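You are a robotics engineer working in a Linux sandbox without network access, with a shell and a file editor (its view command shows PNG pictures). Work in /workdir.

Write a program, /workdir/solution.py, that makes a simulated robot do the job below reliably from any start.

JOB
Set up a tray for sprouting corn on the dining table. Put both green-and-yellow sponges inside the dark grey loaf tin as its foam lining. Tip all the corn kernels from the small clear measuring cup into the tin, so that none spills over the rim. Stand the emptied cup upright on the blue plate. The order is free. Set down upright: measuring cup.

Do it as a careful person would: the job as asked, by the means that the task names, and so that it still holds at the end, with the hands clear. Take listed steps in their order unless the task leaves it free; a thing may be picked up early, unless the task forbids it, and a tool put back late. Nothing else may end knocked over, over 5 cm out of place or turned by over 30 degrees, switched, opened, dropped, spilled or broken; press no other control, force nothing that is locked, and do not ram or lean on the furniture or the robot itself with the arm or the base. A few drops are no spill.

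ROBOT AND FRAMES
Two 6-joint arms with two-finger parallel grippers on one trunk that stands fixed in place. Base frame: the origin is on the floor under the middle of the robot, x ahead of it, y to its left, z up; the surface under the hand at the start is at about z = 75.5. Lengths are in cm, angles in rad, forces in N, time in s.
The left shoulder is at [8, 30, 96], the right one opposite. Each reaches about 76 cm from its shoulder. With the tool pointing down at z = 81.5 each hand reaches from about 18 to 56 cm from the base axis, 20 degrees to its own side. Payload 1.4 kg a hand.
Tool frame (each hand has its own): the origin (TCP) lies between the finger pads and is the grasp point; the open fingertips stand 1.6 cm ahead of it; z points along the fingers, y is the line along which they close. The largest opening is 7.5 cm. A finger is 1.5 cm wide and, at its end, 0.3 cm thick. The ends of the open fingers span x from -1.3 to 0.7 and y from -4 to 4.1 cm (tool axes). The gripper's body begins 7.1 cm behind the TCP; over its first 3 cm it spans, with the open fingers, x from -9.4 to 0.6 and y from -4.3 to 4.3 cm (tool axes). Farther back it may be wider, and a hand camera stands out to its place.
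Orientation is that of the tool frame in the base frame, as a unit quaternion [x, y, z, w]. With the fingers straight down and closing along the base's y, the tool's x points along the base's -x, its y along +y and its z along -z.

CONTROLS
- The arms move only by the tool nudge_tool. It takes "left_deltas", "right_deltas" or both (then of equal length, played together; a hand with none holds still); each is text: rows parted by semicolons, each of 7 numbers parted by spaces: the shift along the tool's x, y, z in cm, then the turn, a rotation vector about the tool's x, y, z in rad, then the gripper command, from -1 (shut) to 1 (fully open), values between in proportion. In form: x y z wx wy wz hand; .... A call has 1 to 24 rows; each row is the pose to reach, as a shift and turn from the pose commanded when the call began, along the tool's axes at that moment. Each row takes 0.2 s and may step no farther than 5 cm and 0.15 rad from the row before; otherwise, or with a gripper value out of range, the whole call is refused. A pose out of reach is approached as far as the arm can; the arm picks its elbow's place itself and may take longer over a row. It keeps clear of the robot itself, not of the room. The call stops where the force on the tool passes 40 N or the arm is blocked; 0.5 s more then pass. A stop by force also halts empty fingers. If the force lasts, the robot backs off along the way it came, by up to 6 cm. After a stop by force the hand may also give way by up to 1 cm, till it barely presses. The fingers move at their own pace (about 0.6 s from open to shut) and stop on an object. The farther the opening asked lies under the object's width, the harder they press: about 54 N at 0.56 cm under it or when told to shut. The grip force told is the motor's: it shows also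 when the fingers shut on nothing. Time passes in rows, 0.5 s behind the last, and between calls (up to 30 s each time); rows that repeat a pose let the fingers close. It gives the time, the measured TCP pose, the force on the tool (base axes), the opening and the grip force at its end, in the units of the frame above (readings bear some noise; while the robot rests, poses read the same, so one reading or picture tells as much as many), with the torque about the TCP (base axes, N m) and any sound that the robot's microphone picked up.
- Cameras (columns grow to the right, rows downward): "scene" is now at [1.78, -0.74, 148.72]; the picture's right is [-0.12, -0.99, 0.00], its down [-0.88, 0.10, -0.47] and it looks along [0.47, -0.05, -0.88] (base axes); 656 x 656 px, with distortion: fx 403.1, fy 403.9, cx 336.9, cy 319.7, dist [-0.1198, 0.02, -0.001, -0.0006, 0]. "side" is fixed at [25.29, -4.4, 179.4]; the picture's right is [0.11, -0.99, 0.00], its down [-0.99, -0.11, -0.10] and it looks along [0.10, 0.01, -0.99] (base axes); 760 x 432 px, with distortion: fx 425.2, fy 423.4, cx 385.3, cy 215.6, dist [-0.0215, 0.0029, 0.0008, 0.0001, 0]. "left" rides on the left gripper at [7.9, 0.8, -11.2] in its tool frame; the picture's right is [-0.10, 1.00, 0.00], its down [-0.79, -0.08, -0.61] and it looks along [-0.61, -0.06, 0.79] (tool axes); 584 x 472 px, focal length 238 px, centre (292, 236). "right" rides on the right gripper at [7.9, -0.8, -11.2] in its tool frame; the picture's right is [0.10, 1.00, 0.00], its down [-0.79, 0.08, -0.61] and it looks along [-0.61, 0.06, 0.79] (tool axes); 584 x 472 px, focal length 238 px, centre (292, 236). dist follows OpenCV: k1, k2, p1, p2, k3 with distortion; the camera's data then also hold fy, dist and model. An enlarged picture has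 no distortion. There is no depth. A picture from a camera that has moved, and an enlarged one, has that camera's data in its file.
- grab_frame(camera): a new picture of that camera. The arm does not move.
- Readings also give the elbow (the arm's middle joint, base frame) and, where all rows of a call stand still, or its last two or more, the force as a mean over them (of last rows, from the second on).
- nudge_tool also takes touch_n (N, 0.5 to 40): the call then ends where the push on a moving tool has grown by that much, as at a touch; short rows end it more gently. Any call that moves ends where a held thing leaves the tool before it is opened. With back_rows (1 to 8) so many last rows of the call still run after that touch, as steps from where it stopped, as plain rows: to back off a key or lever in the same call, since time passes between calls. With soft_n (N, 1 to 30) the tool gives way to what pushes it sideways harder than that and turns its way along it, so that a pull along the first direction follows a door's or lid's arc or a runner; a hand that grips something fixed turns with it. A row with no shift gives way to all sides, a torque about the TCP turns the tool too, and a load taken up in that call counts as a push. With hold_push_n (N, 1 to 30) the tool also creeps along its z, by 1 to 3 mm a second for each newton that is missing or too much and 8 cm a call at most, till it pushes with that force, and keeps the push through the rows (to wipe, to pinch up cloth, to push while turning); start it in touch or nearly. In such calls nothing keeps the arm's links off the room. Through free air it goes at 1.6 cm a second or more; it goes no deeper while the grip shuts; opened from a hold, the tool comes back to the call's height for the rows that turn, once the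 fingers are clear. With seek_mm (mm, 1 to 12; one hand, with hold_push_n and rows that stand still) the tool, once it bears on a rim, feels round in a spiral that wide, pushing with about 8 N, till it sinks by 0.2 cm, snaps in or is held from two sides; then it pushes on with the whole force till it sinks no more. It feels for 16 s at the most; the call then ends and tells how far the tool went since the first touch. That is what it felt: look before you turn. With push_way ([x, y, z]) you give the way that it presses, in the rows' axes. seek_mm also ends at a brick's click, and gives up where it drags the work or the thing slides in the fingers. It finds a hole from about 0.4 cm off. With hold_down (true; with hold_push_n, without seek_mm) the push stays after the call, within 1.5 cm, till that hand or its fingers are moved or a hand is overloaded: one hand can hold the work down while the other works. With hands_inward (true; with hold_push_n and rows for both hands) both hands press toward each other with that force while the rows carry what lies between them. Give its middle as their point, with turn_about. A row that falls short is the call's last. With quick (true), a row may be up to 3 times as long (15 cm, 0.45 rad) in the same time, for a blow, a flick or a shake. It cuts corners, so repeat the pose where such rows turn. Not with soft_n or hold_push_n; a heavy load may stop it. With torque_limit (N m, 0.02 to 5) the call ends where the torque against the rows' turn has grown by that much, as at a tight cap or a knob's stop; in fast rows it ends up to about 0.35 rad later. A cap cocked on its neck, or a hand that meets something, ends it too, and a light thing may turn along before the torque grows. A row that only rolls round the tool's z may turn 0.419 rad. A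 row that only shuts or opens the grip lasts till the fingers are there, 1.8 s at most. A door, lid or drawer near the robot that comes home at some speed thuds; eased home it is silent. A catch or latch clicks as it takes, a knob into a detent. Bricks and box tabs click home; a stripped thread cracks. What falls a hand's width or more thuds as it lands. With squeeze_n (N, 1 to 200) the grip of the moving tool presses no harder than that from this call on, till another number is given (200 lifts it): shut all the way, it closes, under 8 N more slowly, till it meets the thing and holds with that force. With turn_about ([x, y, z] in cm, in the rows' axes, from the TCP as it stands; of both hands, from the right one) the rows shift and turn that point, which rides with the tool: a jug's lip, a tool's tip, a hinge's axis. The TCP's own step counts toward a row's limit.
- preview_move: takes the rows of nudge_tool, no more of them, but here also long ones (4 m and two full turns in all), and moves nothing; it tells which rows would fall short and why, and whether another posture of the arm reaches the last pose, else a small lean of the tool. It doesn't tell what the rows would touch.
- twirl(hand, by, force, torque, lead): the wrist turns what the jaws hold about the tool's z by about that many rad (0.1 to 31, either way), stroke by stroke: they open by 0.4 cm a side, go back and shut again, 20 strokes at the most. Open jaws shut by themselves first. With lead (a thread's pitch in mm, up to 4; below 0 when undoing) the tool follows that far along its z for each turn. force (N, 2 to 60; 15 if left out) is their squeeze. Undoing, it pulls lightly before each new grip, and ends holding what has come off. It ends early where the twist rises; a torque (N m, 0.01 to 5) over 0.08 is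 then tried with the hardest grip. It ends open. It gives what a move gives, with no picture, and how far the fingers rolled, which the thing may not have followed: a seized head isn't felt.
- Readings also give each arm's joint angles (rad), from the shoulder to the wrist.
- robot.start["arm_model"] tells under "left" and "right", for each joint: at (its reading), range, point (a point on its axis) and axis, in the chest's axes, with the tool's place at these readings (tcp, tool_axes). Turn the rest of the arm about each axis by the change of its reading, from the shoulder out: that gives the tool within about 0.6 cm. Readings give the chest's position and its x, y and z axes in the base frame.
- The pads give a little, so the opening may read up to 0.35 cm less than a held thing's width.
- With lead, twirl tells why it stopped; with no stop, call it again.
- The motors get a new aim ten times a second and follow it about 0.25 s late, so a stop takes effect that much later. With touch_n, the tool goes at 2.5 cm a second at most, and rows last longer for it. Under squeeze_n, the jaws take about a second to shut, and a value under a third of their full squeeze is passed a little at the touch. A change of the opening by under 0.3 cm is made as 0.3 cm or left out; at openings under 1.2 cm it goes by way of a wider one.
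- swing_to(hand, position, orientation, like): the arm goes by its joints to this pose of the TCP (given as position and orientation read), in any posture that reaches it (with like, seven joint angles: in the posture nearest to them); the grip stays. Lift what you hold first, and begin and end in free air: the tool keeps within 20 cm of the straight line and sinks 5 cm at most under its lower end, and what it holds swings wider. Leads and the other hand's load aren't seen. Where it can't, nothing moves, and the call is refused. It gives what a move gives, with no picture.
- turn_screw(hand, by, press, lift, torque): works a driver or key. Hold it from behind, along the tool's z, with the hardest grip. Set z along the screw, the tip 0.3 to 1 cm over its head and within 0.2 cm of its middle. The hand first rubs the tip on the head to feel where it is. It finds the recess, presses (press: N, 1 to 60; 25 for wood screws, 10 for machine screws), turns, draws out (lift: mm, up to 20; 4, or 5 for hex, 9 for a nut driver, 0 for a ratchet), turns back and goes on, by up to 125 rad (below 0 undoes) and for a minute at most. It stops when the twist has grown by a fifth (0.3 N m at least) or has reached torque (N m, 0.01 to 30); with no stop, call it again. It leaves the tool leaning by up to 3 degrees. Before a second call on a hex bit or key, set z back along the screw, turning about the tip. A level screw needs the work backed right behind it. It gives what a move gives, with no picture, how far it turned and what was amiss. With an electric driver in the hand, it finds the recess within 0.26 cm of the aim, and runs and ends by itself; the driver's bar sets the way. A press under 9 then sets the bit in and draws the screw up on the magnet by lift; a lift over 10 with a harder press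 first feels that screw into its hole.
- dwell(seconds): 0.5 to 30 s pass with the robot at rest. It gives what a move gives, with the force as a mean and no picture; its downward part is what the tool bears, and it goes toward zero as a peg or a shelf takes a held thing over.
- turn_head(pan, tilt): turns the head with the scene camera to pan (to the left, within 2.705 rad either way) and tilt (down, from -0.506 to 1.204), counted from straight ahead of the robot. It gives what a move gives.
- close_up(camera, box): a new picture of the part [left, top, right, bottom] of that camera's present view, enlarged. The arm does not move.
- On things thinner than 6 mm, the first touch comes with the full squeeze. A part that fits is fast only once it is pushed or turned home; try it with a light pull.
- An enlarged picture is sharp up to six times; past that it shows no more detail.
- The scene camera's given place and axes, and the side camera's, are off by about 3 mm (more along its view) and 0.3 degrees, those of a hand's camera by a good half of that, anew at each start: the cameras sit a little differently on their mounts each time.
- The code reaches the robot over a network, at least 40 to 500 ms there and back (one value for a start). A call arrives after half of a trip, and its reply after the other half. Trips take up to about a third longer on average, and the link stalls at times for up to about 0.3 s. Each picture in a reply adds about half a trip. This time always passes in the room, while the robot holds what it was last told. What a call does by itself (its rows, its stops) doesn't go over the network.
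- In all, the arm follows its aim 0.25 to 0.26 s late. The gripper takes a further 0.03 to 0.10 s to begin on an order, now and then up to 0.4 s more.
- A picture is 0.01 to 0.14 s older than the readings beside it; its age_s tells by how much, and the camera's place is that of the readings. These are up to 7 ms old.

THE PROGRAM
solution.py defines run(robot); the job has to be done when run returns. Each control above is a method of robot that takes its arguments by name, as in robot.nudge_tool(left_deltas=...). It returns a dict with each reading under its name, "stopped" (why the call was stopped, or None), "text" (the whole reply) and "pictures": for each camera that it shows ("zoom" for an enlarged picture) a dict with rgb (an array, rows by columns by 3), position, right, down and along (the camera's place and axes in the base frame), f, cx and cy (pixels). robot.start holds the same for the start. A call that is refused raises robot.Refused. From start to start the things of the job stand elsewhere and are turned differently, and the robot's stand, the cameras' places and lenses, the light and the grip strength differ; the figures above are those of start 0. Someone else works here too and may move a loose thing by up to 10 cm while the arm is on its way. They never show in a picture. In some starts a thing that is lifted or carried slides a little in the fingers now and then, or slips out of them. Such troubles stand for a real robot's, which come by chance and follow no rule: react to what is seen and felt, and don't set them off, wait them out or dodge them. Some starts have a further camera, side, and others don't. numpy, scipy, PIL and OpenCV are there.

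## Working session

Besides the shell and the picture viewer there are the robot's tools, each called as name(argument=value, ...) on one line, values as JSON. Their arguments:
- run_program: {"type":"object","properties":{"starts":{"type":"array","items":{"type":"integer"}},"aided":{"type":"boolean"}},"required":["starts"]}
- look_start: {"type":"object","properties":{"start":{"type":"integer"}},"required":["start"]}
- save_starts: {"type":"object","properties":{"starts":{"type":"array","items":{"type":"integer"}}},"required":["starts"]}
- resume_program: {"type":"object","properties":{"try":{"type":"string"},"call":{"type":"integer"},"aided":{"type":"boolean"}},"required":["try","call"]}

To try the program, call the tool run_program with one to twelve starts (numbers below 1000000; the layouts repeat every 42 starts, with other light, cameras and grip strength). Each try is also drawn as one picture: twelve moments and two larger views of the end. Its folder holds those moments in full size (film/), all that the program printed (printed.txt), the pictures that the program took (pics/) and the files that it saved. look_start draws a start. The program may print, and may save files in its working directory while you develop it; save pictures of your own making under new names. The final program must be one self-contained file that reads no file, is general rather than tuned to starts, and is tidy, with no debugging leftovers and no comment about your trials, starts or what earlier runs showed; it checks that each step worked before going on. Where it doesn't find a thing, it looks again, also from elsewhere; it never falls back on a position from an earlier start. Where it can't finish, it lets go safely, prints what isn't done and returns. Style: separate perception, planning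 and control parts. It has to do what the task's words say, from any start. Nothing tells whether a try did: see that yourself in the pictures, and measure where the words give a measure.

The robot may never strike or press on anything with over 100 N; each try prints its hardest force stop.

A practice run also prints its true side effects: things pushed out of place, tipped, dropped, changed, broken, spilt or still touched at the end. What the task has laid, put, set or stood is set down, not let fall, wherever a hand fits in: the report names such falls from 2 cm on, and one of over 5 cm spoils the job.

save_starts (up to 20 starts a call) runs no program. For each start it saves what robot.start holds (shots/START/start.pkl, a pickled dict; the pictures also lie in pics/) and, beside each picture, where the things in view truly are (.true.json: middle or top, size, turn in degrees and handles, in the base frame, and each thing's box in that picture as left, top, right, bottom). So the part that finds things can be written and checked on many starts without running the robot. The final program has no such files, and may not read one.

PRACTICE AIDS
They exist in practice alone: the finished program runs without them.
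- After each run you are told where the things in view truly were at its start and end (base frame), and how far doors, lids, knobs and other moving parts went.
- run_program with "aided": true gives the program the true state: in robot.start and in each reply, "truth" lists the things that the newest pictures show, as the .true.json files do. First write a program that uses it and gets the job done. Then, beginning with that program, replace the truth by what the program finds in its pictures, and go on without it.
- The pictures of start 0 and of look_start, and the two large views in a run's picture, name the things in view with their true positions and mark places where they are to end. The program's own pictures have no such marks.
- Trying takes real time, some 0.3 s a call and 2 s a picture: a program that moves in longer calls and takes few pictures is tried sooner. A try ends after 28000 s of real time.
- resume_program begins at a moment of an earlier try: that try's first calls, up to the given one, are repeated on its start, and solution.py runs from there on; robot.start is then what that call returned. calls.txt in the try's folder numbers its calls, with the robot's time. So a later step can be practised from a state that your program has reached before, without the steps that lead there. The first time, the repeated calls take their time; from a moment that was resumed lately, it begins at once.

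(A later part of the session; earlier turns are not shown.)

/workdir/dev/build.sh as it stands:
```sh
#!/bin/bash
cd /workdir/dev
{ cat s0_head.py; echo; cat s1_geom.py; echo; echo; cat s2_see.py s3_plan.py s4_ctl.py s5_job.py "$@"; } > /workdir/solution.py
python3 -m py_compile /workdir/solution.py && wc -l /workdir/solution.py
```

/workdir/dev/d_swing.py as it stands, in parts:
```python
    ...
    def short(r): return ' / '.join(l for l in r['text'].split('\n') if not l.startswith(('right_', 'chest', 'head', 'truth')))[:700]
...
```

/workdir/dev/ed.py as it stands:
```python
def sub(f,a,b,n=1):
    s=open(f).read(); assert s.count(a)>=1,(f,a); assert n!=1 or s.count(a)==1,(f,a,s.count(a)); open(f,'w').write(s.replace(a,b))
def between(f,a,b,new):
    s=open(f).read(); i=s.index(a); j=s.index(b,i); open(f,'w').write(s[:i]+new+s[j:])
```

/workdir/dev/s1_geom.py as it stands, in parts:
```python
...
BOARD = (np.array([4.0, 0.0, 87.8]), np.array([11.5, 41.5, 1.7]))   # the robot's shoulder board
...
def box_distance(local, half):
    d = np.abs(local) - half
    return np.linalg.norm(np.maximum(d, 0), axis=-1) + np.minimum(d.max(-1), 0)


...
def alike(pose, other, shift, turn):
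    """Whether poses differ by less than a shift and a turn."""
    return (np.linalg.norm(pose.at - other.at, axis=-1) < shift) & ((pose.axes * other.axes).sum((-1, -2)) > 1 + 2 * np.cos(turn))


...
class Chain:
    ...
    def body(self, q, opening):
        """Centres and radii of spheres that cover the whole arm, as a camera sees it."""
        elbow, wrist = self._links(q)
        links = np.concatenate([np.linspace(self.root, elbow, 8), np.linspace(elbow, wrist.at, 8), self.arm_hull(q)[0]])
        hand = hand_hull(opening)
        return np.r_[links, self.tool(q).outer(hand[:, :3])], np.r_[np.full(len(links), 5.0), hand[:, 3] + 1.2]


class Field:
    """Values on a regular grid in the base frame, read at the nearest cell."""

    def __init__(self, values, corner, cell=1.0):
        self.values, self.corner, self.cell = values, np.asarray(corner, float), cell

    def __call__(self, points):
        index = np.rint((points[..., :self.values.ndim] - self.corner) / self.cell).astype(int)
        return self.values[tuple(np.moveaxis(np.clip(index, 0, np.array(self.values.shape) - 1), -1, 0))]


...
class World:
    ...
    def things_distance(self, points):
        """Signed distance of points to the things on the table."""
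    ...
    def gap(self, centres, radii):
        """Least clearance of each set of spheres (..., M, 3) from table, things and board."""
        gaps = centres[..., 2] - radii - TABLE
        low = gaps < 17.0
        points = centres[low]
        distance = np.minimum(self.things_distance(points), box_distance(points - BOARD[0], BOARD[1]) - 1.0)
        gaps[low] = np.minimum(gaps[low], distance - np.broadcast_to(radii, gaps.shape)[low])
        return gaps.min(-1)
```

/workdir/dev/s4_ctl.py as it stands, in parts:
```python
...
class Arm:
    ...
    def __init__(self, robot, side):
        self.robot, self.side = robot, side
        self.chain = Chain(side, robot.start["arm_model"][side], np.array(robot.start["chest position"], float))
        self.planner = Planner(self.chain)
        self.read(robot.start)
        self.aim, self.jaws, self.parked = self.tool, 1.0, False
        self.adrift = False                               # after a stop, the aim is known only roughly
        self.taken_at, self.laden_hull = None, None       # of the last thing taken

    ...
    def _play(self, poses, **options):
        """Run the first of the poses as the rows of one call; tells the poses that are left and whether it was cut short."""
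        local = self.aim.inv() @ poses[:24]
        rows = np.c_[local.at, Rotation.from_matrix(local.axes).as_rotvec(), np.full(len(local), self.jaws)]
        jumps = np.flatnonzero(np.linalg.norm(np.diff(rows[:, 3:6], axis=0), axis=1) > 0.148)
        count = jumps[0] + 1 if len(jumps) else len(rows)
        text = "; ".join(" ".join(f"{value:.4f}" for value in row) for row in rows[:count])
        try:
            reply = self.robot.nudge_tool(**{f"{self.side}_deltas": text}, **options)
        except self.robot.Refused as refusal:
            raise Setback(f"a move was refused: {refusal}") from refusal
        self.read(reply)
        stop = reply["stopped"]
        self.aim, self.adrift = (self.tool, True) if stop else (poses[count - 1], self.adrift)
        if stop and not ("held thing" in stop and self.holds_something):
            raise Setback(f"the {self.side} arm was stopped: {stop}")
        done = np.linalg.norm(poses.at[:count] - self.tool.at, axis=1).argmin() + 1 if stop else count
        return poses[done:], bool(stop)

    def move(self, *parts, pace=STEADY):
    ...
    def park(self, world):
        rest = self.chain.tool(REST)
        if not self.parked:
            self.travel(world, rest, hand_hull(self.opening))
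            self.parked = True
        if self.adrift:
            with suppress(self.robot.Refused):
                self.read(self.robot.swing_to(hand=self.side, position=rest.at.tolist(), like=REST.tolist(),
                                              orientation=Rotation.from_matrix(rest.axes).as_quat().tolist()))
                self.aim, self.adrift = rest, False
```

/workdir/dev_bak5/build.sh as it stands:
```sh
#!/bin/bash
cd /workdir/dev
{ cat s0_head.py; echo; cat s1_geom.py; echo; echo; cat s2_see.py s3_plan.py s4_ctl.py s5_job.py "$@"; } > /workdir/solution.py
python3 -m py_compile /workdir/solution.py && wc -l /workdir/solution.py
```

```bash
cd /workdir/dev; cp -r /workdir/dev /workdir/dev_bak6; grep -n "BOARD" s*.py | grep -v s2_old; cat t63.py; cut -c1-170 /tmp/d.txt | head -50
```

```text
s1_geom.py:14:BOARD = (np.array([4.0, 0.0, 87.8]), np.array([11.5, 41.5, 1.7]))   # the robot's shoulder board
s1_geom.py:337:        distance = np.minimum(self.things_distance(points), box_distance(points - BOARD[0], BOARD[1]) - 1.0)
s2_see.py:447:        greys = {"scene": block(np.arange(4, 14), np.arange(-18, 19, 2), [BOARD[0][2] + BOARD[1][2]])}
s2_see.py:456:        view.hidden |= view.silhouette(block(*np.stack([BOARD[0] - BOARD[1], BOARD[0] + BOARD[1]], -1)))
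from offline import *
import glob,re,t62
PL=planners()
logs={}
for f in sorted(glob.glob('/workdir/runs/0[34]*/log.pkl')): logs[int(re.search(r'start(\d+)',f).group(1))%42]=f
for s in map(int,sys.argv[1:]):
    if s not in logs: print(s,'no log'); continue
    L=pickle.load(open(logs[s],'rb')); t62.n=s
    w,tw=t62.perceived(next(e for e in L if e['tag']=='survey' and e['cam']=='scene')); o=[]; h=hand_hull(0.0)
    def cg(tools,hull): return float((tw.clutter(tools.outer(hull[:,:3]))-hull[:,3]).min())
    for n in range(8):
        loose=sorted([p for p in w.sponges if not w.in_tin(p)],key=lambda s:min(p.distance(s.at) for p in PL.values()))
        if not loose: break
        for sp in loose:
            side,plan=sponge_plan(PL,w,sp,0.3+0.5*sum('carry' not in x for x in o))
            if plan is not None: break
        if plan is None: o.append('STUCK'); break
        if isinstance(plan,Slide):
            w.sponges=(plan.end,)+w.without(sp).sponges
            o.append(f"{side[0]} {'drag' if plan.from_above else 'push'} {(plan.end.at-sp.at)[:2].round()} {np.degrees(wrap(plan.end.yaw-sp.yaw)):.0f} c{cg(plan.tools,h):.1f}")
        else:
            held=plan.inv()@sp; w=w.without(sp); tool=lining_pose(PL,side,w,held)
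            if tool is None: o.append('NO LAY'); break
            end=tool@held; loc=w.tin.inv()@end
            o.append(f"{side[0]} carry c{cg(plan,hand_hull(7.5)):.1f} z{loc.at[2]:.1f}")
            w.sponges=w.sponges+(levelled(end,TABLE+2.3),)
    for side in sorted(PL,key=lambda k:PL[k].distance(w.cup.at)):
        c,g,cup=PL[side].best_cup_plan(w)
        if g is not None: o.append(f"{side[0]} cup {c:.1f} c{cg(cup@g,hand_hull(7.5)):.1f}"); break
    else: o.append('NO CUP')
    print(s,' | '.join(o),flush=True)
0 no log
1 l carry c20.9 z2.5 | l drag [-9.  3.] 0 c7.9 | l carry c13.0 z3.1 | r cup 3.8 c3.4
2 l carry c19.2 z2.5 | l carry c4.1 z2.5 | l cup 4.7 c6.9
3 r carry c19.4 z2.5 | l drag [-9.  4.] 0 c12.4 | l drag [-4.  2.] 0 c20.5 | l carry c20.1 z3.8 | r cup 4.8 c3.2
4 l carry c16.6 z2.5 | l carry c2.0 z2.5 | l cup 3.0 c3.9
5 r push [ 1. -3.] 35 c17.1 | r carry c18.9 z2.5 | r drag [-6. -8.] 0 c1.1 | r drag [-2. -3.] 0 c3.3 | r carry c1.0 z3.3 | r cup 5.0 c4.2
6 l carry c17.9 z2.5 | l drag [-7.  7.] 0 c8.2 | l drag [-10.  -2.] 0 c15.8 | l carry c20.3 z2.5 | r cup 5.2 c1.1
7 no log
8 r carry c19.2 z2.5 | l drag [-6.  3.] 0 c10.0 | l carry c14.0 z2.5 | r cup 4.8 c1.8
9 no log
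10 l carry c21.7 z2.5 | l push [-1. -3.] 35 c12.3 | l drag [-6.  8.] 0 c11.5 | l carry c14.4 z3.1 | r cup 3.8 c4.4
11 no log
12 l carry c22.8 z2.5 | l push [ 0. -6.] 65 c11.5 | l drag [-7.  7.] 0 c7.0 | l carry c12.8 z3.1 | r cup 3.8 c2.5
13 no log
14 no log
15 l carry c20.0 z2.5 | l carry c11.0 z2.5 | r cup 4.6 c1.1
16 l carry c16.9 z3.1 | l carry c1.7 z2.5 | l cup 3.8 c7.6
17 r carry c16.5 z2.5 | l push [-2. -3.] 35 c12.4 | l drag [-8.  5.] 0 c11.0 | l carry c17.3 z2.5 | r cup 3.1 c1.1
18 l carry c22.7 z3.1 | l drag [-9.  4.] 0 c6.6 | l drag [-10.   2.] 0 c15.5 | l carry c20.4 z4.2 | r cup 6.3 c1.2
19 l carry c17.5 z2.5 | l drag [-7.  0.] 0 c6.0 | l carry c6.9 z2.5 | l cup 2.9 c3.6
20 l drag [ 2. 10.] 0 c24.7 | l carry c18.7 z2.5 | l drag [ 1. -4.] 0 c3.6 | l carry c2.5 z2.5 | l cup 2.9 c3.6
21 l carry c22.0 z2.5 | l drag [-7.  7.] 0 c10.9 | l carry c14.5 z3.1 | r cup 4.5 c1.1
22 l carry c16.9 z2.5 | l drag [-10.   1.] 0 c5.1 | l carry c5.7 z2.5 | l cup 3.2 c3.1
23 l carry c22.1 z2.5 | l drag [-10.   2.] 0 c9.0 | l carry c14.2 z2.5 | r cup 3.8 c2.5
24 r carry c17.1 z2.8 | r drag [-9. -4.] 0 c1.9 | r drag [  1. -10.] 0 c3.6 | r carry c0.7 z3.7 | r cup 4.9 c4.6
25 r push [ 1. -3.] 35 c16.7 | r carry c19.9 z2.5 | r push [1. 3.] -35 c1.0 | r drag [-9. -4.] 0 c2.1 | r carry c1.0 z3.3 | r cup 4.9 c3.1
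26 l carry c22.0 z2.5 | l drag [-9.  4.] 0 c7.2 | l carry c13.8 z3.2 | r cup 6.3 c2.1
27 l carry c19.4 z2.5 | l drag [-9.  4.] 0 c9.2 | l carry c13.5 z2.5 | r cup 3.9 c1.2
28 l carry c22.0 z2.5 | l drag [-5.  9.] 0 c11.2 | l carry c12.8 z3.1 | r cup 3.8 c4.6
29 l carry c20.8 z2.5 | l carry c5.2 z2.5 | l cup 4.1 c4.6
30 l carry c21.9 z2.5 | l carry c3.8 z2.5 | l cup 4.0 c7.6
31 l carry c15.2 z3.1 | l drag [-10.  -2.] 0 c4.8 | l carry c5.0 z2.5 | l cup 2.6 c4.6
32 l carry c17.9 z2.5 | l carry c5.0 z2.5 | l cup 2.9 c4.3
33 l carry c19.1 z2.5 | l drag [-6.  8.] 0 c8.2 | l drag [-7.  1.] 0 c11.4 | l carry c12.6 z2.5 | r cup 4.2 c3.8
34 r carry c17.7 z2.5 | r drag [-10.  -2.] 0 c2.0 | r push [ 3. -0.] -35 c2.3 | r drag [-4.  2.] 0 c2.5 | r carry c1.0 z3.3 | r cup 5.0 c2.2
35 l carry c18.3 z2.5 | l drag [-3. -3.] 0 c4.5 | l carry c3.4 z2.5 | l cup 2.4 c3.5
36 r carry c16.7 z2.5 | r drag [-1. -4.] 0 c3.6 | r carry c1.0 z3.3 | r cup 5.0 c1.6
37 l carry c20.8 z2.5 | l carry c1.8 z2.5 | l cup 3.8 c6.2
38 l carry c24.9 z2.5 | l drag [-7.  7.] 0 c12.7 | l carry c16.0 z2.5 | r cup 3.8 c3.3
39 l carry c18.7 z2.5 | l drag [-7. -1.] 0 c5.5 | l carry c2.5 z2.5 | l cup 4.6 c4.5
40 r carry c22.5 z2.5 | l drag [-8.  6.] 0 c11.6 | l drag [-8.  6.] 0 c16.3 | l carry c20.9 z3.1 | r cup 4.0 c5.6
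41 l carry c17.1 z2.5 | l drag [-10.   2.] 0 c5.7 | l carry c3.5 z2.5 | l cup 4.2 c7.0
```

```bash
cd /workdir/dev; sed -n 425,470p s2_see.py; cat t62.py | head -30
```

```text
    def seen_from(self, tool):
        """How the thing is to seem once the hand has gone on to another pose."""
        return Pose(tool.at + self.tilt @ (self.upright.at - tool.at), self.seen.axes)

    def corrected(self, tools):
        """The readings at which the hand truly has the poses that were planned for the known thing."""
        goals = self.upright @ self.known.inv() @ tools
        return Pose(goals.at, self.tilt @ goals.axes)


class Eyes:
    """Takes the pictures: surveys with the head camera, and looks from close by with the hand cameras."""
    HAND_ERROR = np.array([1.4, 1.4, 0.8, 0.05, 0.05, 0.1])
    ROUND = np.array([1, 1, 1, 1, 1, 0])
    FAR_OFF = np.array([1.3, 1.3, 2.0, 3.0, 3.0, 1.0])    # how much larger the error is in some postures
    PINCHED = np.array([0.0, 0.0, 0.45])      # how much farther along the fingers a pinched sponge seems to be
    SPONGE_SLIP = np.array([0.7, 0.0, 0.5, 0.0, 0.1, 0.0])
    CUP_SLIP = np.array([0.6, 0.15, 0.6, 0.03, 0.1, 0.03])

    def __init__(self, robot, arms):
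        self.robot, self.arms = robot, arms
        self.head = robot.start["head pan, tilt"]
        greys = {"scene": block(np.arange(4, 14), np.arange(-18, 19, 2), [BOARD[0][2] + BOARD[1][2]])}
        greys.update({arm.side: arm.tool.outer(block([0.5], np.arange(-2, 2.1, 0.25), np.arange(-8.4, -6.7, 0.2))) for arm in arms})
        self.gains = {camera: View(self.grab(camera)).gains_for(points) for camera, points in greys.items()}

    def grab(self, camera):
        return self.robot.grab_frame(camera=camera)["pictures"][camera]

    def head_view(self, picture=None):
        view = View(picture or self.grab("scene"), self.gains["scene"])
        view.hidden |= view.silhouette(block(*np.stack([BOARD[0] - BOARD[1], BOARD[0] + BOARD[1]], -1)))
        for arm in self.arms:
            view.hide_spheres(*arm.chain.body(arm.q, arm.opening))
        return view

    def close_view(self, view, point, size=210):
        corner = np.clip(view.project(point) - size / 2, 0, np.array(view.shape[::-1]) - size).astype(int)
        reply = self.robot.close_up(camera="scene", box=[*corner.tolist(), *(corner + size).tolist()])
        return self.head_view(reply["pictures"]["zoom"])

    def hand_view(self, arm):
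        view = View(self.grab(arm.side), self.gains[arm.side])
        view.hide_gripper(arm.tool, arm.opening)
        return view

from offline import *
import glob,re
PL=planners()
def perceived(e):
    pic=dict(e['pic']); pic['rgb']=cv2.imdecode(np.frombuffer(pic['jpg'],np.uint8),1)
    view=View(pic,e['gains']['scene'])
    view.hidden |= view.silhouette(block(*np.stack([BOARD[0] - BOARD[1], BOARD[0] + BOARD[1]], -1)))
    for s,a in e['arms'].items(): view.hide_spheres(*PL[s].chain.body(a['q'],a['opening']))
    tw=truth_world(things(n%42))
    return map_table(view,tw),tw
if __name__=='__main__':
  rng=np.random.default_rng(0)
  for f in sorted(glob.glob('/workdir/runs/042_*/log.pkl')+glob.glob('/workdir/runs/035_*/log.pkl')):
    n=int(re.search(r'start(\d+)',f).group(1)); L=pickle.load(open(f,'rb'))
    e=next(e for e in L if e['tag']=='survey' and e['cam']=='scene')
    w,tw=perceived(e)
    tt=[t for t in things(n%42) if t['name']=='serving turntable'][0]['centre']
    a=rng.uniform(0,2*np.pi,4000); 
    side=np.array([tt[0],tt[1],0])+heading(a)*rng.uniform(13.7,15.2,4000)[:,None]+rng.uniform(76,78,4000)[:,None]*UP
    top=np.array([tt[0],tt[1],0])+heading(a)*rng.uniform(8,12,4000)[:,None]+rng.uniform(78.8,80.3,4000)[:,None]*UP
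    def true(P): return box_distance(np.stack([np.hypot(P[:,0]-tt[0],P[:,1]-tt[1]),P[:,2]-78.3+20],-1),[13.2,20])
    print(n,n%42,tt,'side',np.quantile(w.clutter(side)-true(side),[.1,.5,.9]),'top',np.quantile(w.clutter(top)-true(top),[.3,.5,.9]))
```

View /workdir/start0/pics/000_side.png

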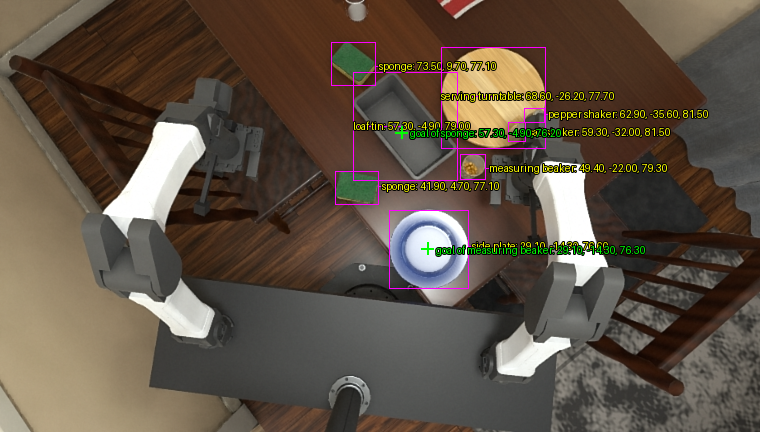

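```bash
cd /workdir/dev; python3 - <<'EOF'
from ed import *
sub('s1_geom.py','''BOARD = (np.array([4.0, 0.0, 87.8]), np.array([11.5, 41.5, 1.7]))   # the robot's shoulder board
''','''BOARD = (np.array([4.5, 0.0, 80.3]), np.array([12.0, 43.5, 4.8]))   # middle and half sizes: the board that bears the arms
ARM_BASE = (np.array([8.0, 30.0, 90.0]), np.array([5.5, 5.5, 8.0]))   # the left one; the right one mirrors it
''')
sub('s1_geom.py','''        """Least clearance of each set of spheres (..., M, 3) from table, things and board."""''','''        """Least clearance of each set of spheres (..., M, 3) from table, things and the robot's body."""''')
sub('s1_geom.py','''        distance = np.minimum(self.things_distance(points), box_distance(points - BOARD[0], BOARD[1]) - 1.0)
''','''        distance = np.minimum(self.things_distance(points), body_distance(points) - 1.0)
''')
sub('s1_geom.py','''class Field:
''','''def body_distance(points):
    leftward = np.c_[points[:, 0], np.abs(points[:, 1]), points[:, 2]]
    return np.minimum(*(box_distance(leftward - middle, half) for middle, half in (BOARD, ARM_BASE)))


class Field:
''')
sub('s4_ctl.py','''        stop = reply["stopped"]
        self.aim, self.adrift = (self.tool, True) if stop else (poses[count - 1], self.adrift)
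''','''        stop = reply["stopped"]
        astray = bool(stop) or "out of reach" in reply["text"]
        self.aim, self.adrift = (self.tool, True) if astray else (poses[count - 1], self.adrift)
''')
sub('s4_ctl.py','''        return poses[done:], bool(stop)
''','''        return poses[done:], astray
''')
sub('s4_ctl.py','''tells the poses that are left and whether it was cut short."""''','''tells the poses that are left and whether it went astray."""''')
sub('s4_ctl.py','''# after a stop, the aim is known only roughly''','''# after a stop or a row that fell short, the aim is known only roughly''')
sub('s4_ctl.py','''        if self.adrift:
''','''        if self.adrift or not alike(self.tool, rest, 2.0, 0.08):
''')
EOF
./build.sh d_aid.py
grep -h " n[0-9]* at\[ *2[67]\.[0-9]* *-\?4[45]\.[0-9]* *13[23]" ../runs/04[4-7]*/log.txt | sed 's/.*off\[//; s/\] F.*//; s/[][]//g' | awk '{d=sqrt($1^2+$2^2+$3^2); a=sqrt($4^2+$5^2+$6^2); if(d>D)D=d; if(a>A)A=a; n++; if (d>2||a>4.5) m++} END{print n,m,D,A}'
(python3 t63.py 2 4 16 19 20 22 29 30 31 32 1 3 5 6 8 10 12 15 17 > /tmp/e1.txt 2>&1 &) ; python3 t63.py 35 37 39 41 18 21 23 24 25 26 27 28 33 34 36 38 40 > /tmp/e2.txt 2>&1; sleep 20; cat /tmp/e1.txt /tmp/e2.txt | sort -n > /tmp/e.txt; cut -c1-170 /tmp/e.txt
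```

```text
2044 /workdir/solution.py
226  1.11369 2.73861
1 l carry c20.9 z2.5 | l drag [-9.  3.] 0 c7.9 | l carry c13.0 z3.1 | r cup 3.8 c3.4
2 l carry c19.2 z2.5 | l carry c4.1 z2.5 | l cup 4.7 c6.9
3 r carry c19.4 z2.5 | l drag [-9.  4.] 0 c12.4 | l drag [-4.  2.] 0 c20.5 | l carry c20.1 z3.8 | r cup 4.8 c3.2
4 l carry c16.6 z2.5 | l carry c2.0 z2.5 | l cup 3.3 c3.9
5 r push [ 1. -3.] 35 c17.1 | r carry c18.9 z2.5 | r drag [-6. -8.] 0 c1.1 | r drag [-2. -3.] 0 c3.3 | r carry c1.0 z3.3 | r cup 5.0 c4.2
6 l carry c17.9 z2.5 | l drag [-7.  7.] 0 c8.2 | l drag [-10.  -2.] 0 c15.8 | l carry c20.3 z2.5 | r cup 5.2 c1.1
8 r carry c19.2 z2.5 | l drag [-6.  3.] 0 c10.0 | l carry c14.0 z2.5 | r cup 4.8 c1.8
10 l carry c21.7 z2.5 | l push [-1. -3.] 35 c12.3 | l drag [-6.  8.] 0 c11.5 | l carry c14.4 z3.1 | r cup 3.8 c4.4
16 l carry c17.4 z2.5 | l carry c1.7 z2.5 | l cup 3.8 c7.6
18 l carry c22.7 z3.1 | l drag [-9.  4.] 0 c6.6 | l drag [-10.   2.] 0 c15.5 | l carry c20.4 z4.2 | r cup 6.3 c1.2
19 l carry c17.5 z2.5 | l drag [-7.  0.] 0 c6.0 | l carry c6.9 z2.5 | l cup 2.9 c3.6
20 l carry c18.1 z2.5 | l drag [ 1. -4.] 0 c3.6 | l carry c2.5 z2.5 | l cup 2.9 c3.6
21 l carry c22.0 z2.5 | l drag [-7.  7.] 0 c10.9 | l carry c14.5 z3.1 | r cup 4.5 c1.1
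22 l carry c16.9 z2.5 | l drag [-10.   1.] 0 c5.1 | l carry c5.7 z2.5 | l cup 3.2 c3.1
23 l carry c22.1 z2.5 | l drag [-10.   2.] 0 c9.0 | l carry c14.2 z2.5 | r cup 3.8 c2.5
24 r carry c17.1 z2.8 | r drag [-9. -4.] 0 c1.9 | r drag [  1. -10.] 0 c3.6 | r carry c0.7 z3.7 | r cup 5.0 c1.6
25 r push [ 1. -3.] 35 c16.7 | r carry c19.9 z2.5 | r push [1. 3.] -35 c1.0 | r drag [-9. -4.] 0 c2.1 | r carry c1.0 z3.3 | r cup 4.9 c3.1
26 l carry c22.0 z2.5 | l drag [-9.  4.] 0 c7.2 | l carry c13.8 z3.2 | r cup 6.3 c2.1
27 l carry c19.4 z2.5 | l drag [-9.  4.] 0 c9.2 | l carry c13.5 z2.5 | r cup 3.9 c1.2
28 l carry c22.0 z2.5 | l drag [-5.  9.] 0 c11.2 | l carry c12.8 z3.1 | r cup 3.8 c4.6
29 l carry c20.8 z2.5 | l carry c5.2 z2.5 | l cup 4.1 c4.6
30 l carry c21.9 z2.5 | l carry c3.8 z2.5 | l cup 4.0 c7.6
31 l carry c18.2 z2.5 | l drag [-10.  -2.] 0 c4.8 | l carry c5.0 z2.5 | l cup 3.1 c4.6
32 l carry c17.9 z2.5 | l carry c5.0 z2.5 | l cup 2.9 c4.3
33 l carry c19.1 z2.5 | l drag [-6.  8.] 0 c8.2 | l drag [-7.  1.] 0 c11.4 | l carry c12.6 z2.5 | r cup 4.2 c3.8
34 r carry c17.7 z2.5 | r drag [-10.  -2.] 0 c2.0 | r push [ 3. -0.] -35 c2.3 | r drag [-4.  2.] 0 c2.5 | r carry c1.0 z3.3 | r cup 5.0 c2.2
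35 l carry c18.3 z2.5 | l drag [-3. -3.] 0 c4.5 | l carry c3.4 z2.5 | l cup 2.4 c3.5
36 r carry c16.7 z2.5 | r drag [-1. -4.] 0 c3.6 | r carry c1.0 z3.3 | r cup 5.0 c1.6
37 l carry c20.8 z2.5 | l carry c1.8 z2.5 | l cup 3.9 c6.6
38 l carry c24.9 z2.5 | l drag [-7.  7.] 0 c12.7 | l carry c16.0 z2.5 | r cup 3.8 c3.3
39 l carry c18.7 z2.5 | l drag [-7. -1.] 0 c5.5 | l carry c2.5 z2.5 | l cup 4.6 c4.5
40 r carry c22.5 z2.5 | l drag [-8.  6.] 0 c11.6 | l drag [-8.  6.] 0 c16.3 | l carry c20.9 z3.1 | r cup 4.0 c5.6
41 l carry c17.1 z2.5 | l drag [-10.   2.] 0 c5.7 | l carry c3.5 z2.5 | l cup 4.3 c7.0
```

run_program(starts=[272], aided=true)

```text
start 272: the program ran to its end; ended at 227 s after 151 calls; force stops 0; side effects: none; picture: runs/049_start272/film.png
truly, at the start (base frame, cm): sponge middle [28.3, 37.2, 77.1]; loaf tin middle [44.0, 37.0, 79.0], turned -90.0 degrees; sponge middle [55.9, 61.3, 77.1]; measuring beaker middle [51.6, 18.3, 79.3], turned 73.0 degrees; side plate middle [32.7, 10.4, 76.6], turned 174.0 degrees; salt shaker middle [64.5, 19.3, 81.5], turned -90.0 degrees; serving turntable middle [67.0, 30.0, 77.7], turned to -0.0 degrees (shut 0.0, open 360.0); pepper shaker middle [69.7, 19.3, 81.5], turned -90.0 degrees; juice glass middle [55.0, 70.0, 80.0], turned -90.0 degrees
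truly, at the end (base frame, cm): sponge middle [44.0, 41.2, 78.1]; loaf tin middle [44.0, 37.0, 79.0], turned -90.0 degrees; sponge middle [44.0, 33.0, 78.1]; measuring beaker middle [33.3, 10.5, 79.8], turned 47.0 degrees; side plate middle [32.7, 10.4, 76.6], turned 174.0 degrees
truly, parts that move: serving turntable turns from 0 (shut) to 360 (open) degrees: -0 at the start, -0 to -0 on the way, -0 at the end
take lay release slide take lay release take_cup pour stand_cup
```

```bash
cd /workdir/dev; ./build.sh; python3 -m pyflakes /workdir/solution.py 2>&1 | head; awk 'length>133' /workdir/solution.py | wc -l; sed -n 1,300p s2_see.py
```

```text
1957 /workdir/solution.py
python3.13: No module named pyflakes
0
# ======================================================================================
# Perception
# ======================================================================================

def rounded_outline(half, radius, z):
    """Points round a level rectangle with rounded corners."""
    points = []
    for k, corner in enumerate(((1, 1), (-1, 1), (-1, -1), (1, -1))):
        centre = np.r_[np.multiply(corner, np.subtract(half[:2], radius)), z]
        points.append(centre + radius * heading((k + np.linspace(0, 1, 5)) * np.pi / 2))
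    sides = [np.linspace(arc[-1], after[0], 12)[1:-1] for arc, after in zip(points, points[1:] + points[:1])]
    return np.concatenate(points + sides)


def circle(radius, z):
    return radius * heading(np.arange(40) * np.pi / 20) + z * UP


def solid(*outlines):
    return np.concatenate(outlines)


def block(xs, ys, zs):
    return np.stack(grid(xs, ys, zs), -1).astype(float)


def grown(mask, cells):
    """A mask grown by so many cells, or shrunk where that is below zero."""
    disc = cv2.getStructuringElement(cv2.MORPH_ELLIPSE, (2 * abs(cells) + 1,) * 2)
    return (cv2.dilate if cells > 0 else cv2.erode)(mask.astype(np.uint8), disc).astype(bool)


def patches(mask, least):
    """The connected parts of a mask that have at least so many cells."""
    labels, count = ndimage.label(mask)
    return [labels == k for k in range(1, count + 1) if (labels == k).sum() >= least]


def filled(mask):
    """The convex hull of a mask."""
    hull = np.zeros(mask.shape, np.uint8)
    if mask.any():
        cv2.fillConvexPoly(hull, cv2.convexHull(np.argwhere(mask)[:, ::-1].astype(np.int32)), 1)
    return hull.astype(bool)


SPONGE_PAD = solid(rounded_outline(SPONGE - 0.05, 0.8, 1.1), rounded_outline(SPONGE - 0.15, 0.8, SPONGE[2]))
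SPONGE_FOAM = solid(rounded_outline(SPONGE - 0.05, 0.8, 1.1), rounded_outline(SPONGE, 0.8, 0.9),
                    rounded_outline(SPONGE, 0.8, -1.3), rounded_outline(SPONGE - 0.25, 0.8, -SPONGE[2]))
SPONGE_BODY = solid(SPONGE_PAD, SPONGE_FOAM)
TIN_OPENING = rounded_outline(TIN_MOUTH, 1.3, TIN_HEIGHT)
TIN_EDGE = rounded_outline(TIN_RIM - 0.05, 2.0, TIN_HEIGHT - 0.45)
TIN_BODY = solid(rounded_outline(TIN_RIM - 0.1, 2.0, TIN_HEIGHT - 0.1), TIN_EDGE, rounded_outline(TIN_BED + 0.1, 1.4, 0.1))
CUP_BODY = solid(circle(CUP_MOUTH - 0.1, CUP_HEIGHT), circle(CUP_FOOT, 0.0))
PLATE_BODY = solid(circle(PLATE_RADIUS, PLATE_HEIGHT - 0.1), circle(PLATE_RADIUS - 0.1, PLATE_HEIGHT - 0.4),
                   circle(PLATE_WELL + 0.7, 0.0))

# A thing's look: convex solids in its own frame, each with the colour cue that steps up at its outline.
SPONGE_LOOKS = [((SPONGE_PAD, "green"), (SPONGE_BODY, "foam")),
                ((SPONGE_FOAM * [1, 1, -1], "yellow"), (SPONGE_BODY * [1, 1, -1], "foam"))]
TIN_LOOK = ((TIN_BODY, "grey"),)
NEAR_TIN_LOOK = TIN_LOOK + ((TIN_OPENING, "any"), (TIN_EDGE, "any"))
CUP_LOOK = ((CUP_BODY, "grey"),)
NEAR_CUP_LOOK = ((CUP_BODY, "any"),)
HELD_CUP_LOOK = NEAR_CUP_LOOK + ((circle(CUP_MOUTH - 0.1, CUP_HEIGHT), "any"), (circle(CUP_FOOT - 0.15, 0.3), "any"))
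PLATE_LOOK = ((PLATE_BODY, "cool"),)

# How a sponge may rest, and how much better than the flat stance each has to fit.
SPONGE_TILTS = [(np.eye(3), 0.0), (rot(X, np.pi / 2), 0.04), (rot(Y, np.pi / 2), 0.04),
                (rot(Y, deg(25)), 0.1), (rot(Y, deg(50)), 0.1), (rot(X, deg(35)), 0.1)]

SCATTER = np.random.default_rng(0).normal(size=(2000, 6)) * [1.3, 1.3, 0.8, 0.5, 0.5, 1.0]
PLAN = np.stack(np.meshgrid(np.arange(10.0, 111.0), np.arange(-85.0, 86.0), [TABLE], indexing="ij"), -1)[:, :, 0]


class View:
    """A picture without lens distortion and colour cast, with its camera's place and its colour cues."""

    def __init__(self, picture, gains=(1.0, 1.0, 1.0)):
        self.frame = Pose(np.asarray(picture["position"], float),
                          np.stack([picture["right"], picture["down"], picture["along"]], 1).astype(float))
        self.focal = np.array([picture["f"], picture.get("fy") or picture["f"]], float)
        self.centre = np.array([picture["cx"], picture["cy"]], float) - 0.5
        rgb = np.asarray(picture["rgb"], np.uint8)
        if picture.get("dist") is not None:
            lens = np.array([[self.focal[0], 0, self.centre[0]], [0, self.focal[1], self.centre[1]], [0, 0, 1]])
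            rgb = cv2.undistort(rgb, lens, np.asarray(picture["dist"], float))
        self.rgb = (cv2.GaussianBlur(rgb.astype(np.float32), (0, 0), 0.8) + 3.0) * np.float32(gains)
        self.shape = rgb.shape[:2]
        self.hidden = np.zeros(self.shape, bool)
        r, g, b = np.moveaxis(np.log(self.rgb), -1, 0)
        self.light, self.red, self.blue, self.foam = (r + g + b) / 3, r - g, b - r, 2 * g - r - b
        green, foam = np.clip((g - np.maximum(r, b) + 0.05) / 0.3, 0, 1), np.clip((self.foam - 0.05) / 0.45, 0, 1)
        self.cues = {"green": green, "foam": foam, "yellow": np.minimum(foam, 1.0 - green),
                     "cool": self.blue / 0.6,
                     "grey": -np.abs(self.blue - 0.1) / 0.5,
                     "any": np.stack([self.light / 0.6, self.blue / 0.5, self.foam / 0.5], -1)}

    def gains_for(self, grey_points):
        """Colour gains that make the given points grey."""
        colours = self.sample(self.rgb, grey_points[self.sees(grey_points)])
        return 1.0 / np.median(colours / colours.mean(-1, keepdims=True), 0) if len(colours) else np.ones(3)

    def hide_gripper(self, tool, opening):
        """Mark the pixels of a hand camera that its own hand covers."""
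        parts = [block([-9.4, 0.7], [-4.8, 4.8], [-8.6, -5.8]), block([-4.4, -1.4], [-3.0, 3.0], [-12.0, -8.0])]
        for side in (-1, 1):
            parts.append(solid(block([-1.0, 0.6], side * (opening / 2 + np.array([0.0, 0.3])), [1.7]),
                               block([-9.4, 0.6], side * (opening / 2 + np.array([0.2, 2.7])), [-7.0, -4.5])))
        self.hidden |= grown(np.logical_or.reduce([self.silhouette(tool.outer(part)) for part in parts]), 3)

    def hide_load(self, tool, points):
        if points is not None:
            self.hidden |= grown(self.silhouette(tool.outer(points)), 8)

    def hide_spheres(self, centres, radii):
        mask = np.zeros(self.shape, np.uint8)
        for pixel, depth, radius in zip(self.project(centres), self.depth(centres), radii):
            if depth > 2 * radius:
                cv2.circle(mask, tuple(int(u) for u in pixel), int(radius * self.focal[0] / depth), 1, -1)
        self.hidden |= mask.astype(bool)

    def project(self, points):
        local = self.frame.inner(points)
        return local[..., :2] / np.maximum(local[..., 2:], 0.5) * self.focal + self.centre

    def depth(self, points):
        return self.frame.inner(points)[..., 2]

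    def sees(self, points):
        pixels = self.project(points)
        return ((pixels >= 0) & (pixels <= np.array(self.shape[::-1]) - 1)).all(-1) & (self.depth(points) > 1.0)

    @staticmethod
    def at_pixels(image, pixels, outside=np.nan):
        flat = pixels.reshape(-1, 2).astype(np.float32)
        padded = np.resize(flat, (len(flat) // 512 + 1, 512, 2))
        values = cv2.remap(image.astype(np.float32, copy=False), padded, None, cv2.INTER_LINEAR,
                           borderMode=cv2.BORDER_CONSTANT, borderValue=(outside,) * 3)
        return values.reshape((-1,) + image.shape[2:])[:len(flat)].reshape(pixels.shape[:-1] + image.shape[2:])

    def sample(self, image, points):
        return self.at_pixels(image, self.project(points), 0.0)

    def lifted(self, pose, height):
        """A pose moved toward the camera, so that it lies higher but shows in the same place."""
        ray = self.frame.at - pose.at
        return pose.moved(height * ray / ray[2])

    def from_above(self, mask, height):
        """The cells of the table's plan whose point at this height lies in a mask."""
        return self.sample(mask & ~self.hidden, PLAN + height * UP) > 0.5

    def silhouette(self, points):
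        mask = np.zeros(self.shape, np.uint8)
        points = points[self.depth(points) > 0.5]
        if len(points):
            cv2.fillConvexPoly(mask, cv2.convexHull((self.project(points) * 8).astype(np.int32)), 1, shift=3)
        return mask.astype(bool)

    def outline(self, pose, model, count=80):
        """Points of a convex model along its outline in the picture, and their outward pixel normals."""
        model = model[self.depth(pose.outer(model)) > 1.0]
        if len(model) < 3:
            return np.zeros((0, 3)), np.zeros((0, 2))
        pixels = self.project(pose.outer(model))
        ring = cv2.convexHull(pixels.astype(np.float32), returnPoints=False)[:, 0]
        ring = np.r_[ring, ring[0]]
        run = np.r_[0, np.cumsum(np.linalg.norm(np.diff(model[ring], axis=0), axis=1))]
        stops = (np.arange(count) + 0.5) / count * run[-1]
        points = np.stack([np.interp(stops, run, values) for values in model[ring].T], -1)
        edges = np.diff(pixels[ring], axis=0)[np.searchsorted(run, stops) - 1]
        return points, unit(edges[:, ::-1] * [1, -1])


@dataclass
class Fit:
    pose: Pose
    support: float = 0.0      # the share of the outline in sight that the picture bears out
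    in_sight: float = 0.0     # the share of the outline that is in sight

    @property
    def quality(self):
        return self.support * np.sqrt(self.in_sight)


class Fitter:
    """Fits a thing's outlines to a view. Its six values are a shift and a turn about the origin of `frame`."""

    def __init__(self, view, look, hidden=False):
        self.view = view
        shown = np.where(view.hidden | hidden, np.nan, 1.0).astype(np.float32)[..., None]
        self.parts = [(model, shown * np.atleast_3d(view.cues[cue])) for model, cue in look]

    def step(self, cue, pixels, offsets):
        """How much a cue rises from outside to inside; of several channels, how much they change."""
        change = self.view.at_pixels(cue, pixels - offsets) - self.view.at_pixels(cue, pixels + offsets)
        return change[..., 0] if change.shape[-1] == 1 else np.tanh(1.3 * np.linalg.norm(change, axis=-1))

    def contrast(self, poses, around, width):
        """How well each pose's outlines, taken as they are at the pose `around`, part inside from outside."""
        total = np.zeros(len(poses))
        for model, cue in self.parts:
            points, normals = self.view.outline(around, model, 40)
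            offsets = normals * (width * self.view.focal[0] / self.view.depth(around.outer(points)))[:, None]
            steps = self.step(cue, self.view.project(poses.outer(points)), offsets)
            total += np.nan_to_num(np.clip(steps, -0.5, 1.0), nan=0.3).sum(-1)
        return total / (40 * len(self.parts))

    def edges(self, pose, reach):
        """Outline points in sight, their normals, the edge pixels found within `reach` cm, and the edges' strength."""
        found = []
        for model, cue in self.parts:
            points, normals = self.view.outline(pose, model)
            pixels = self.view.project(pose.outer(points))
            spans = np.maximum(reach * self.view.focal[0] / self.view.depth(pose.outer(points)), 2.5)
            shares = np.linspace(-1, 1, 25)
            probes = pixels[:, None] + (spans[:, None] * shares)[..., None] * normals[:, None]
            steps = sum(self.step(cue, probes, offset * normals[:, None]) for offset in (1.0, 2.5)) / 2
            best = (np.nan_to_num(steps) * (1 - 0.3 * shares ** 2)).argmax(1)
            rows = np.flatnonzero(np.isfinite(steps[:, 8:17]).all(1))
            found.append((points[rows], normals[rows], probes[rows, best[rows]], np.nan_to_num(steps[rows, best[rows]])))
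        return [np.concatenate(values) for values in zip(*found)]

    def refine(self, place, values):
        """From the given values on, draw the outlines onto the edges near them. `place` turns values into poses."""
        for reach in (0.7, 0.45, 0.3, 0.3):
            points, normals, pixels, strength = self.edges(place(values), reach)
            if len(points) < 6:
                return Fit(place(values)), values
            noise = np.hypot(1.0, 0.07 * self.view.focal[0] / self.view.depth(place(values).outer(points)))
            for _ in range(3):
                poses = place(values + 0.01 * np.r_[np.zeros((1, 6)), np.eye(6)])
                misses = ((self.view.project(poses.outer(points)) - pixels) * normals).sum(-1) / noise
                slopes = (misses[1:] - misses[0]) / 0.01
                weights = 0.15 * np.clip(strength / 0.4, 0, 1) ** 2 / (1 + (misses[0] * 0.2 / reach) ** 2) ** 2
                values = values - np.linalg.solve((slopes * weights) @ slopes.T + np.eye(6), slopes @ (weights * misses[0]) + values)
        support = ((strength > 0.2) & (np.abs(misses[0]) < 1.5)).mean()
        return Fit(place(values), support, len(points) / (80 * len(self.parts))), values

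    def fit(self, guess, spread, frame=None, starts=1):
        """The best pose near a guess; `spread` tells how far each of the six values is likely to be off."""
        frame = Pose(guess.at) if frame is None else frame

        def place(values):
            change = values * spread
            return frame @ Pose(change[..., :3], Rotation.from_rotvec(change[..., 3:]).as_matrix()) @ frame.inv() @ guess

        def scores(tried, around, width):
            return self.contrast(place(tried), place(around), width) - 0.008 * (tried ** 2).sum(1)

        scatter = SCATTER * (np.asarray(spread) > 0)
        coarse, fits = scores(scatter, np.zeros(6), 0.7), []
        for _ in range(starts):
            values = scatter[coarse.argmax()]
            coarse[np.linalg.norm(scatter - values, axis=1) < 1.3] = -np.inf
            nearby = values + 0.3 * scatter[:500]
            fits.append(self.refine(place, nearby[scores(nearby, values, 0.3).argmax()]))
        fits.append(self.refine(place, np.zeros(6)))
        return max(fits, key=lambda item: item[0].support * item[0].in_sight ** 0.25 - 0.01 * item[1] @ item[1])[0]

    def search(self, cells, stances):
        """Fits to each patch of plan cells, best first. `stances` are the thing's poses over a cell."""
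        fits = []
        for patch in patches(cells, 4):
            spots = PLAN[patch]
            scores = np.array([self.contrast(stance.moved(spots), stance.moved(spots.mean(0)), 0.9) for stance in stances])
            k, spot = np.unravel_index(scores.argmax(), scores.shape)
            if scores[k, spot] > 0.35:
                fits.append(self.fit(stances[k].moved(spots[spot]), [0.6, 0.6, 0, 0, 0, 0.1]))
        return sorted(fits, key=lambda fit: -fit.quality)


def turned(yaws, height=0.0, tilt=np.eye(3)):
    return [Pose(height * UP, rot(Z, yaw) @ tilt) for yaw in yaws]


def best_fit(fits, least):
    return max((fit for fit in fits if fit.quality > least), key=lambda fit: fit.quality, default=None)


def core(cells):
    """The middle part of the wide patches among plan cells, whatever lies within them."""
    return grown(ndimage.binary_fill_holes(cells), -3)


def find_plate(view):
    cells = core(view.from_above(view.blue > 0.25, PLATE_HEIGHT))
    fit = best_fit(Fitter(view, PLATE_LOOK).search(cells, turned([0.0])), 0.6)
    return fit and fit.pose


def find_tin(view):
    cells = core(view.from_above((view.blue > -0.5) & (view.blue < 0.35) | (view.foam > 0.5), TIN_HEIGHT - 1.0))
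    fit = best_fit(Fitter(view, TIN_LOOK).search(cells, turned(np.arange(24) * np.pi / 24)), 0.68)
    return fit and fit.pose


def tin_walls(view, tin):
    """Pixels where the tin's rim or outside may hide a sponge."""
```

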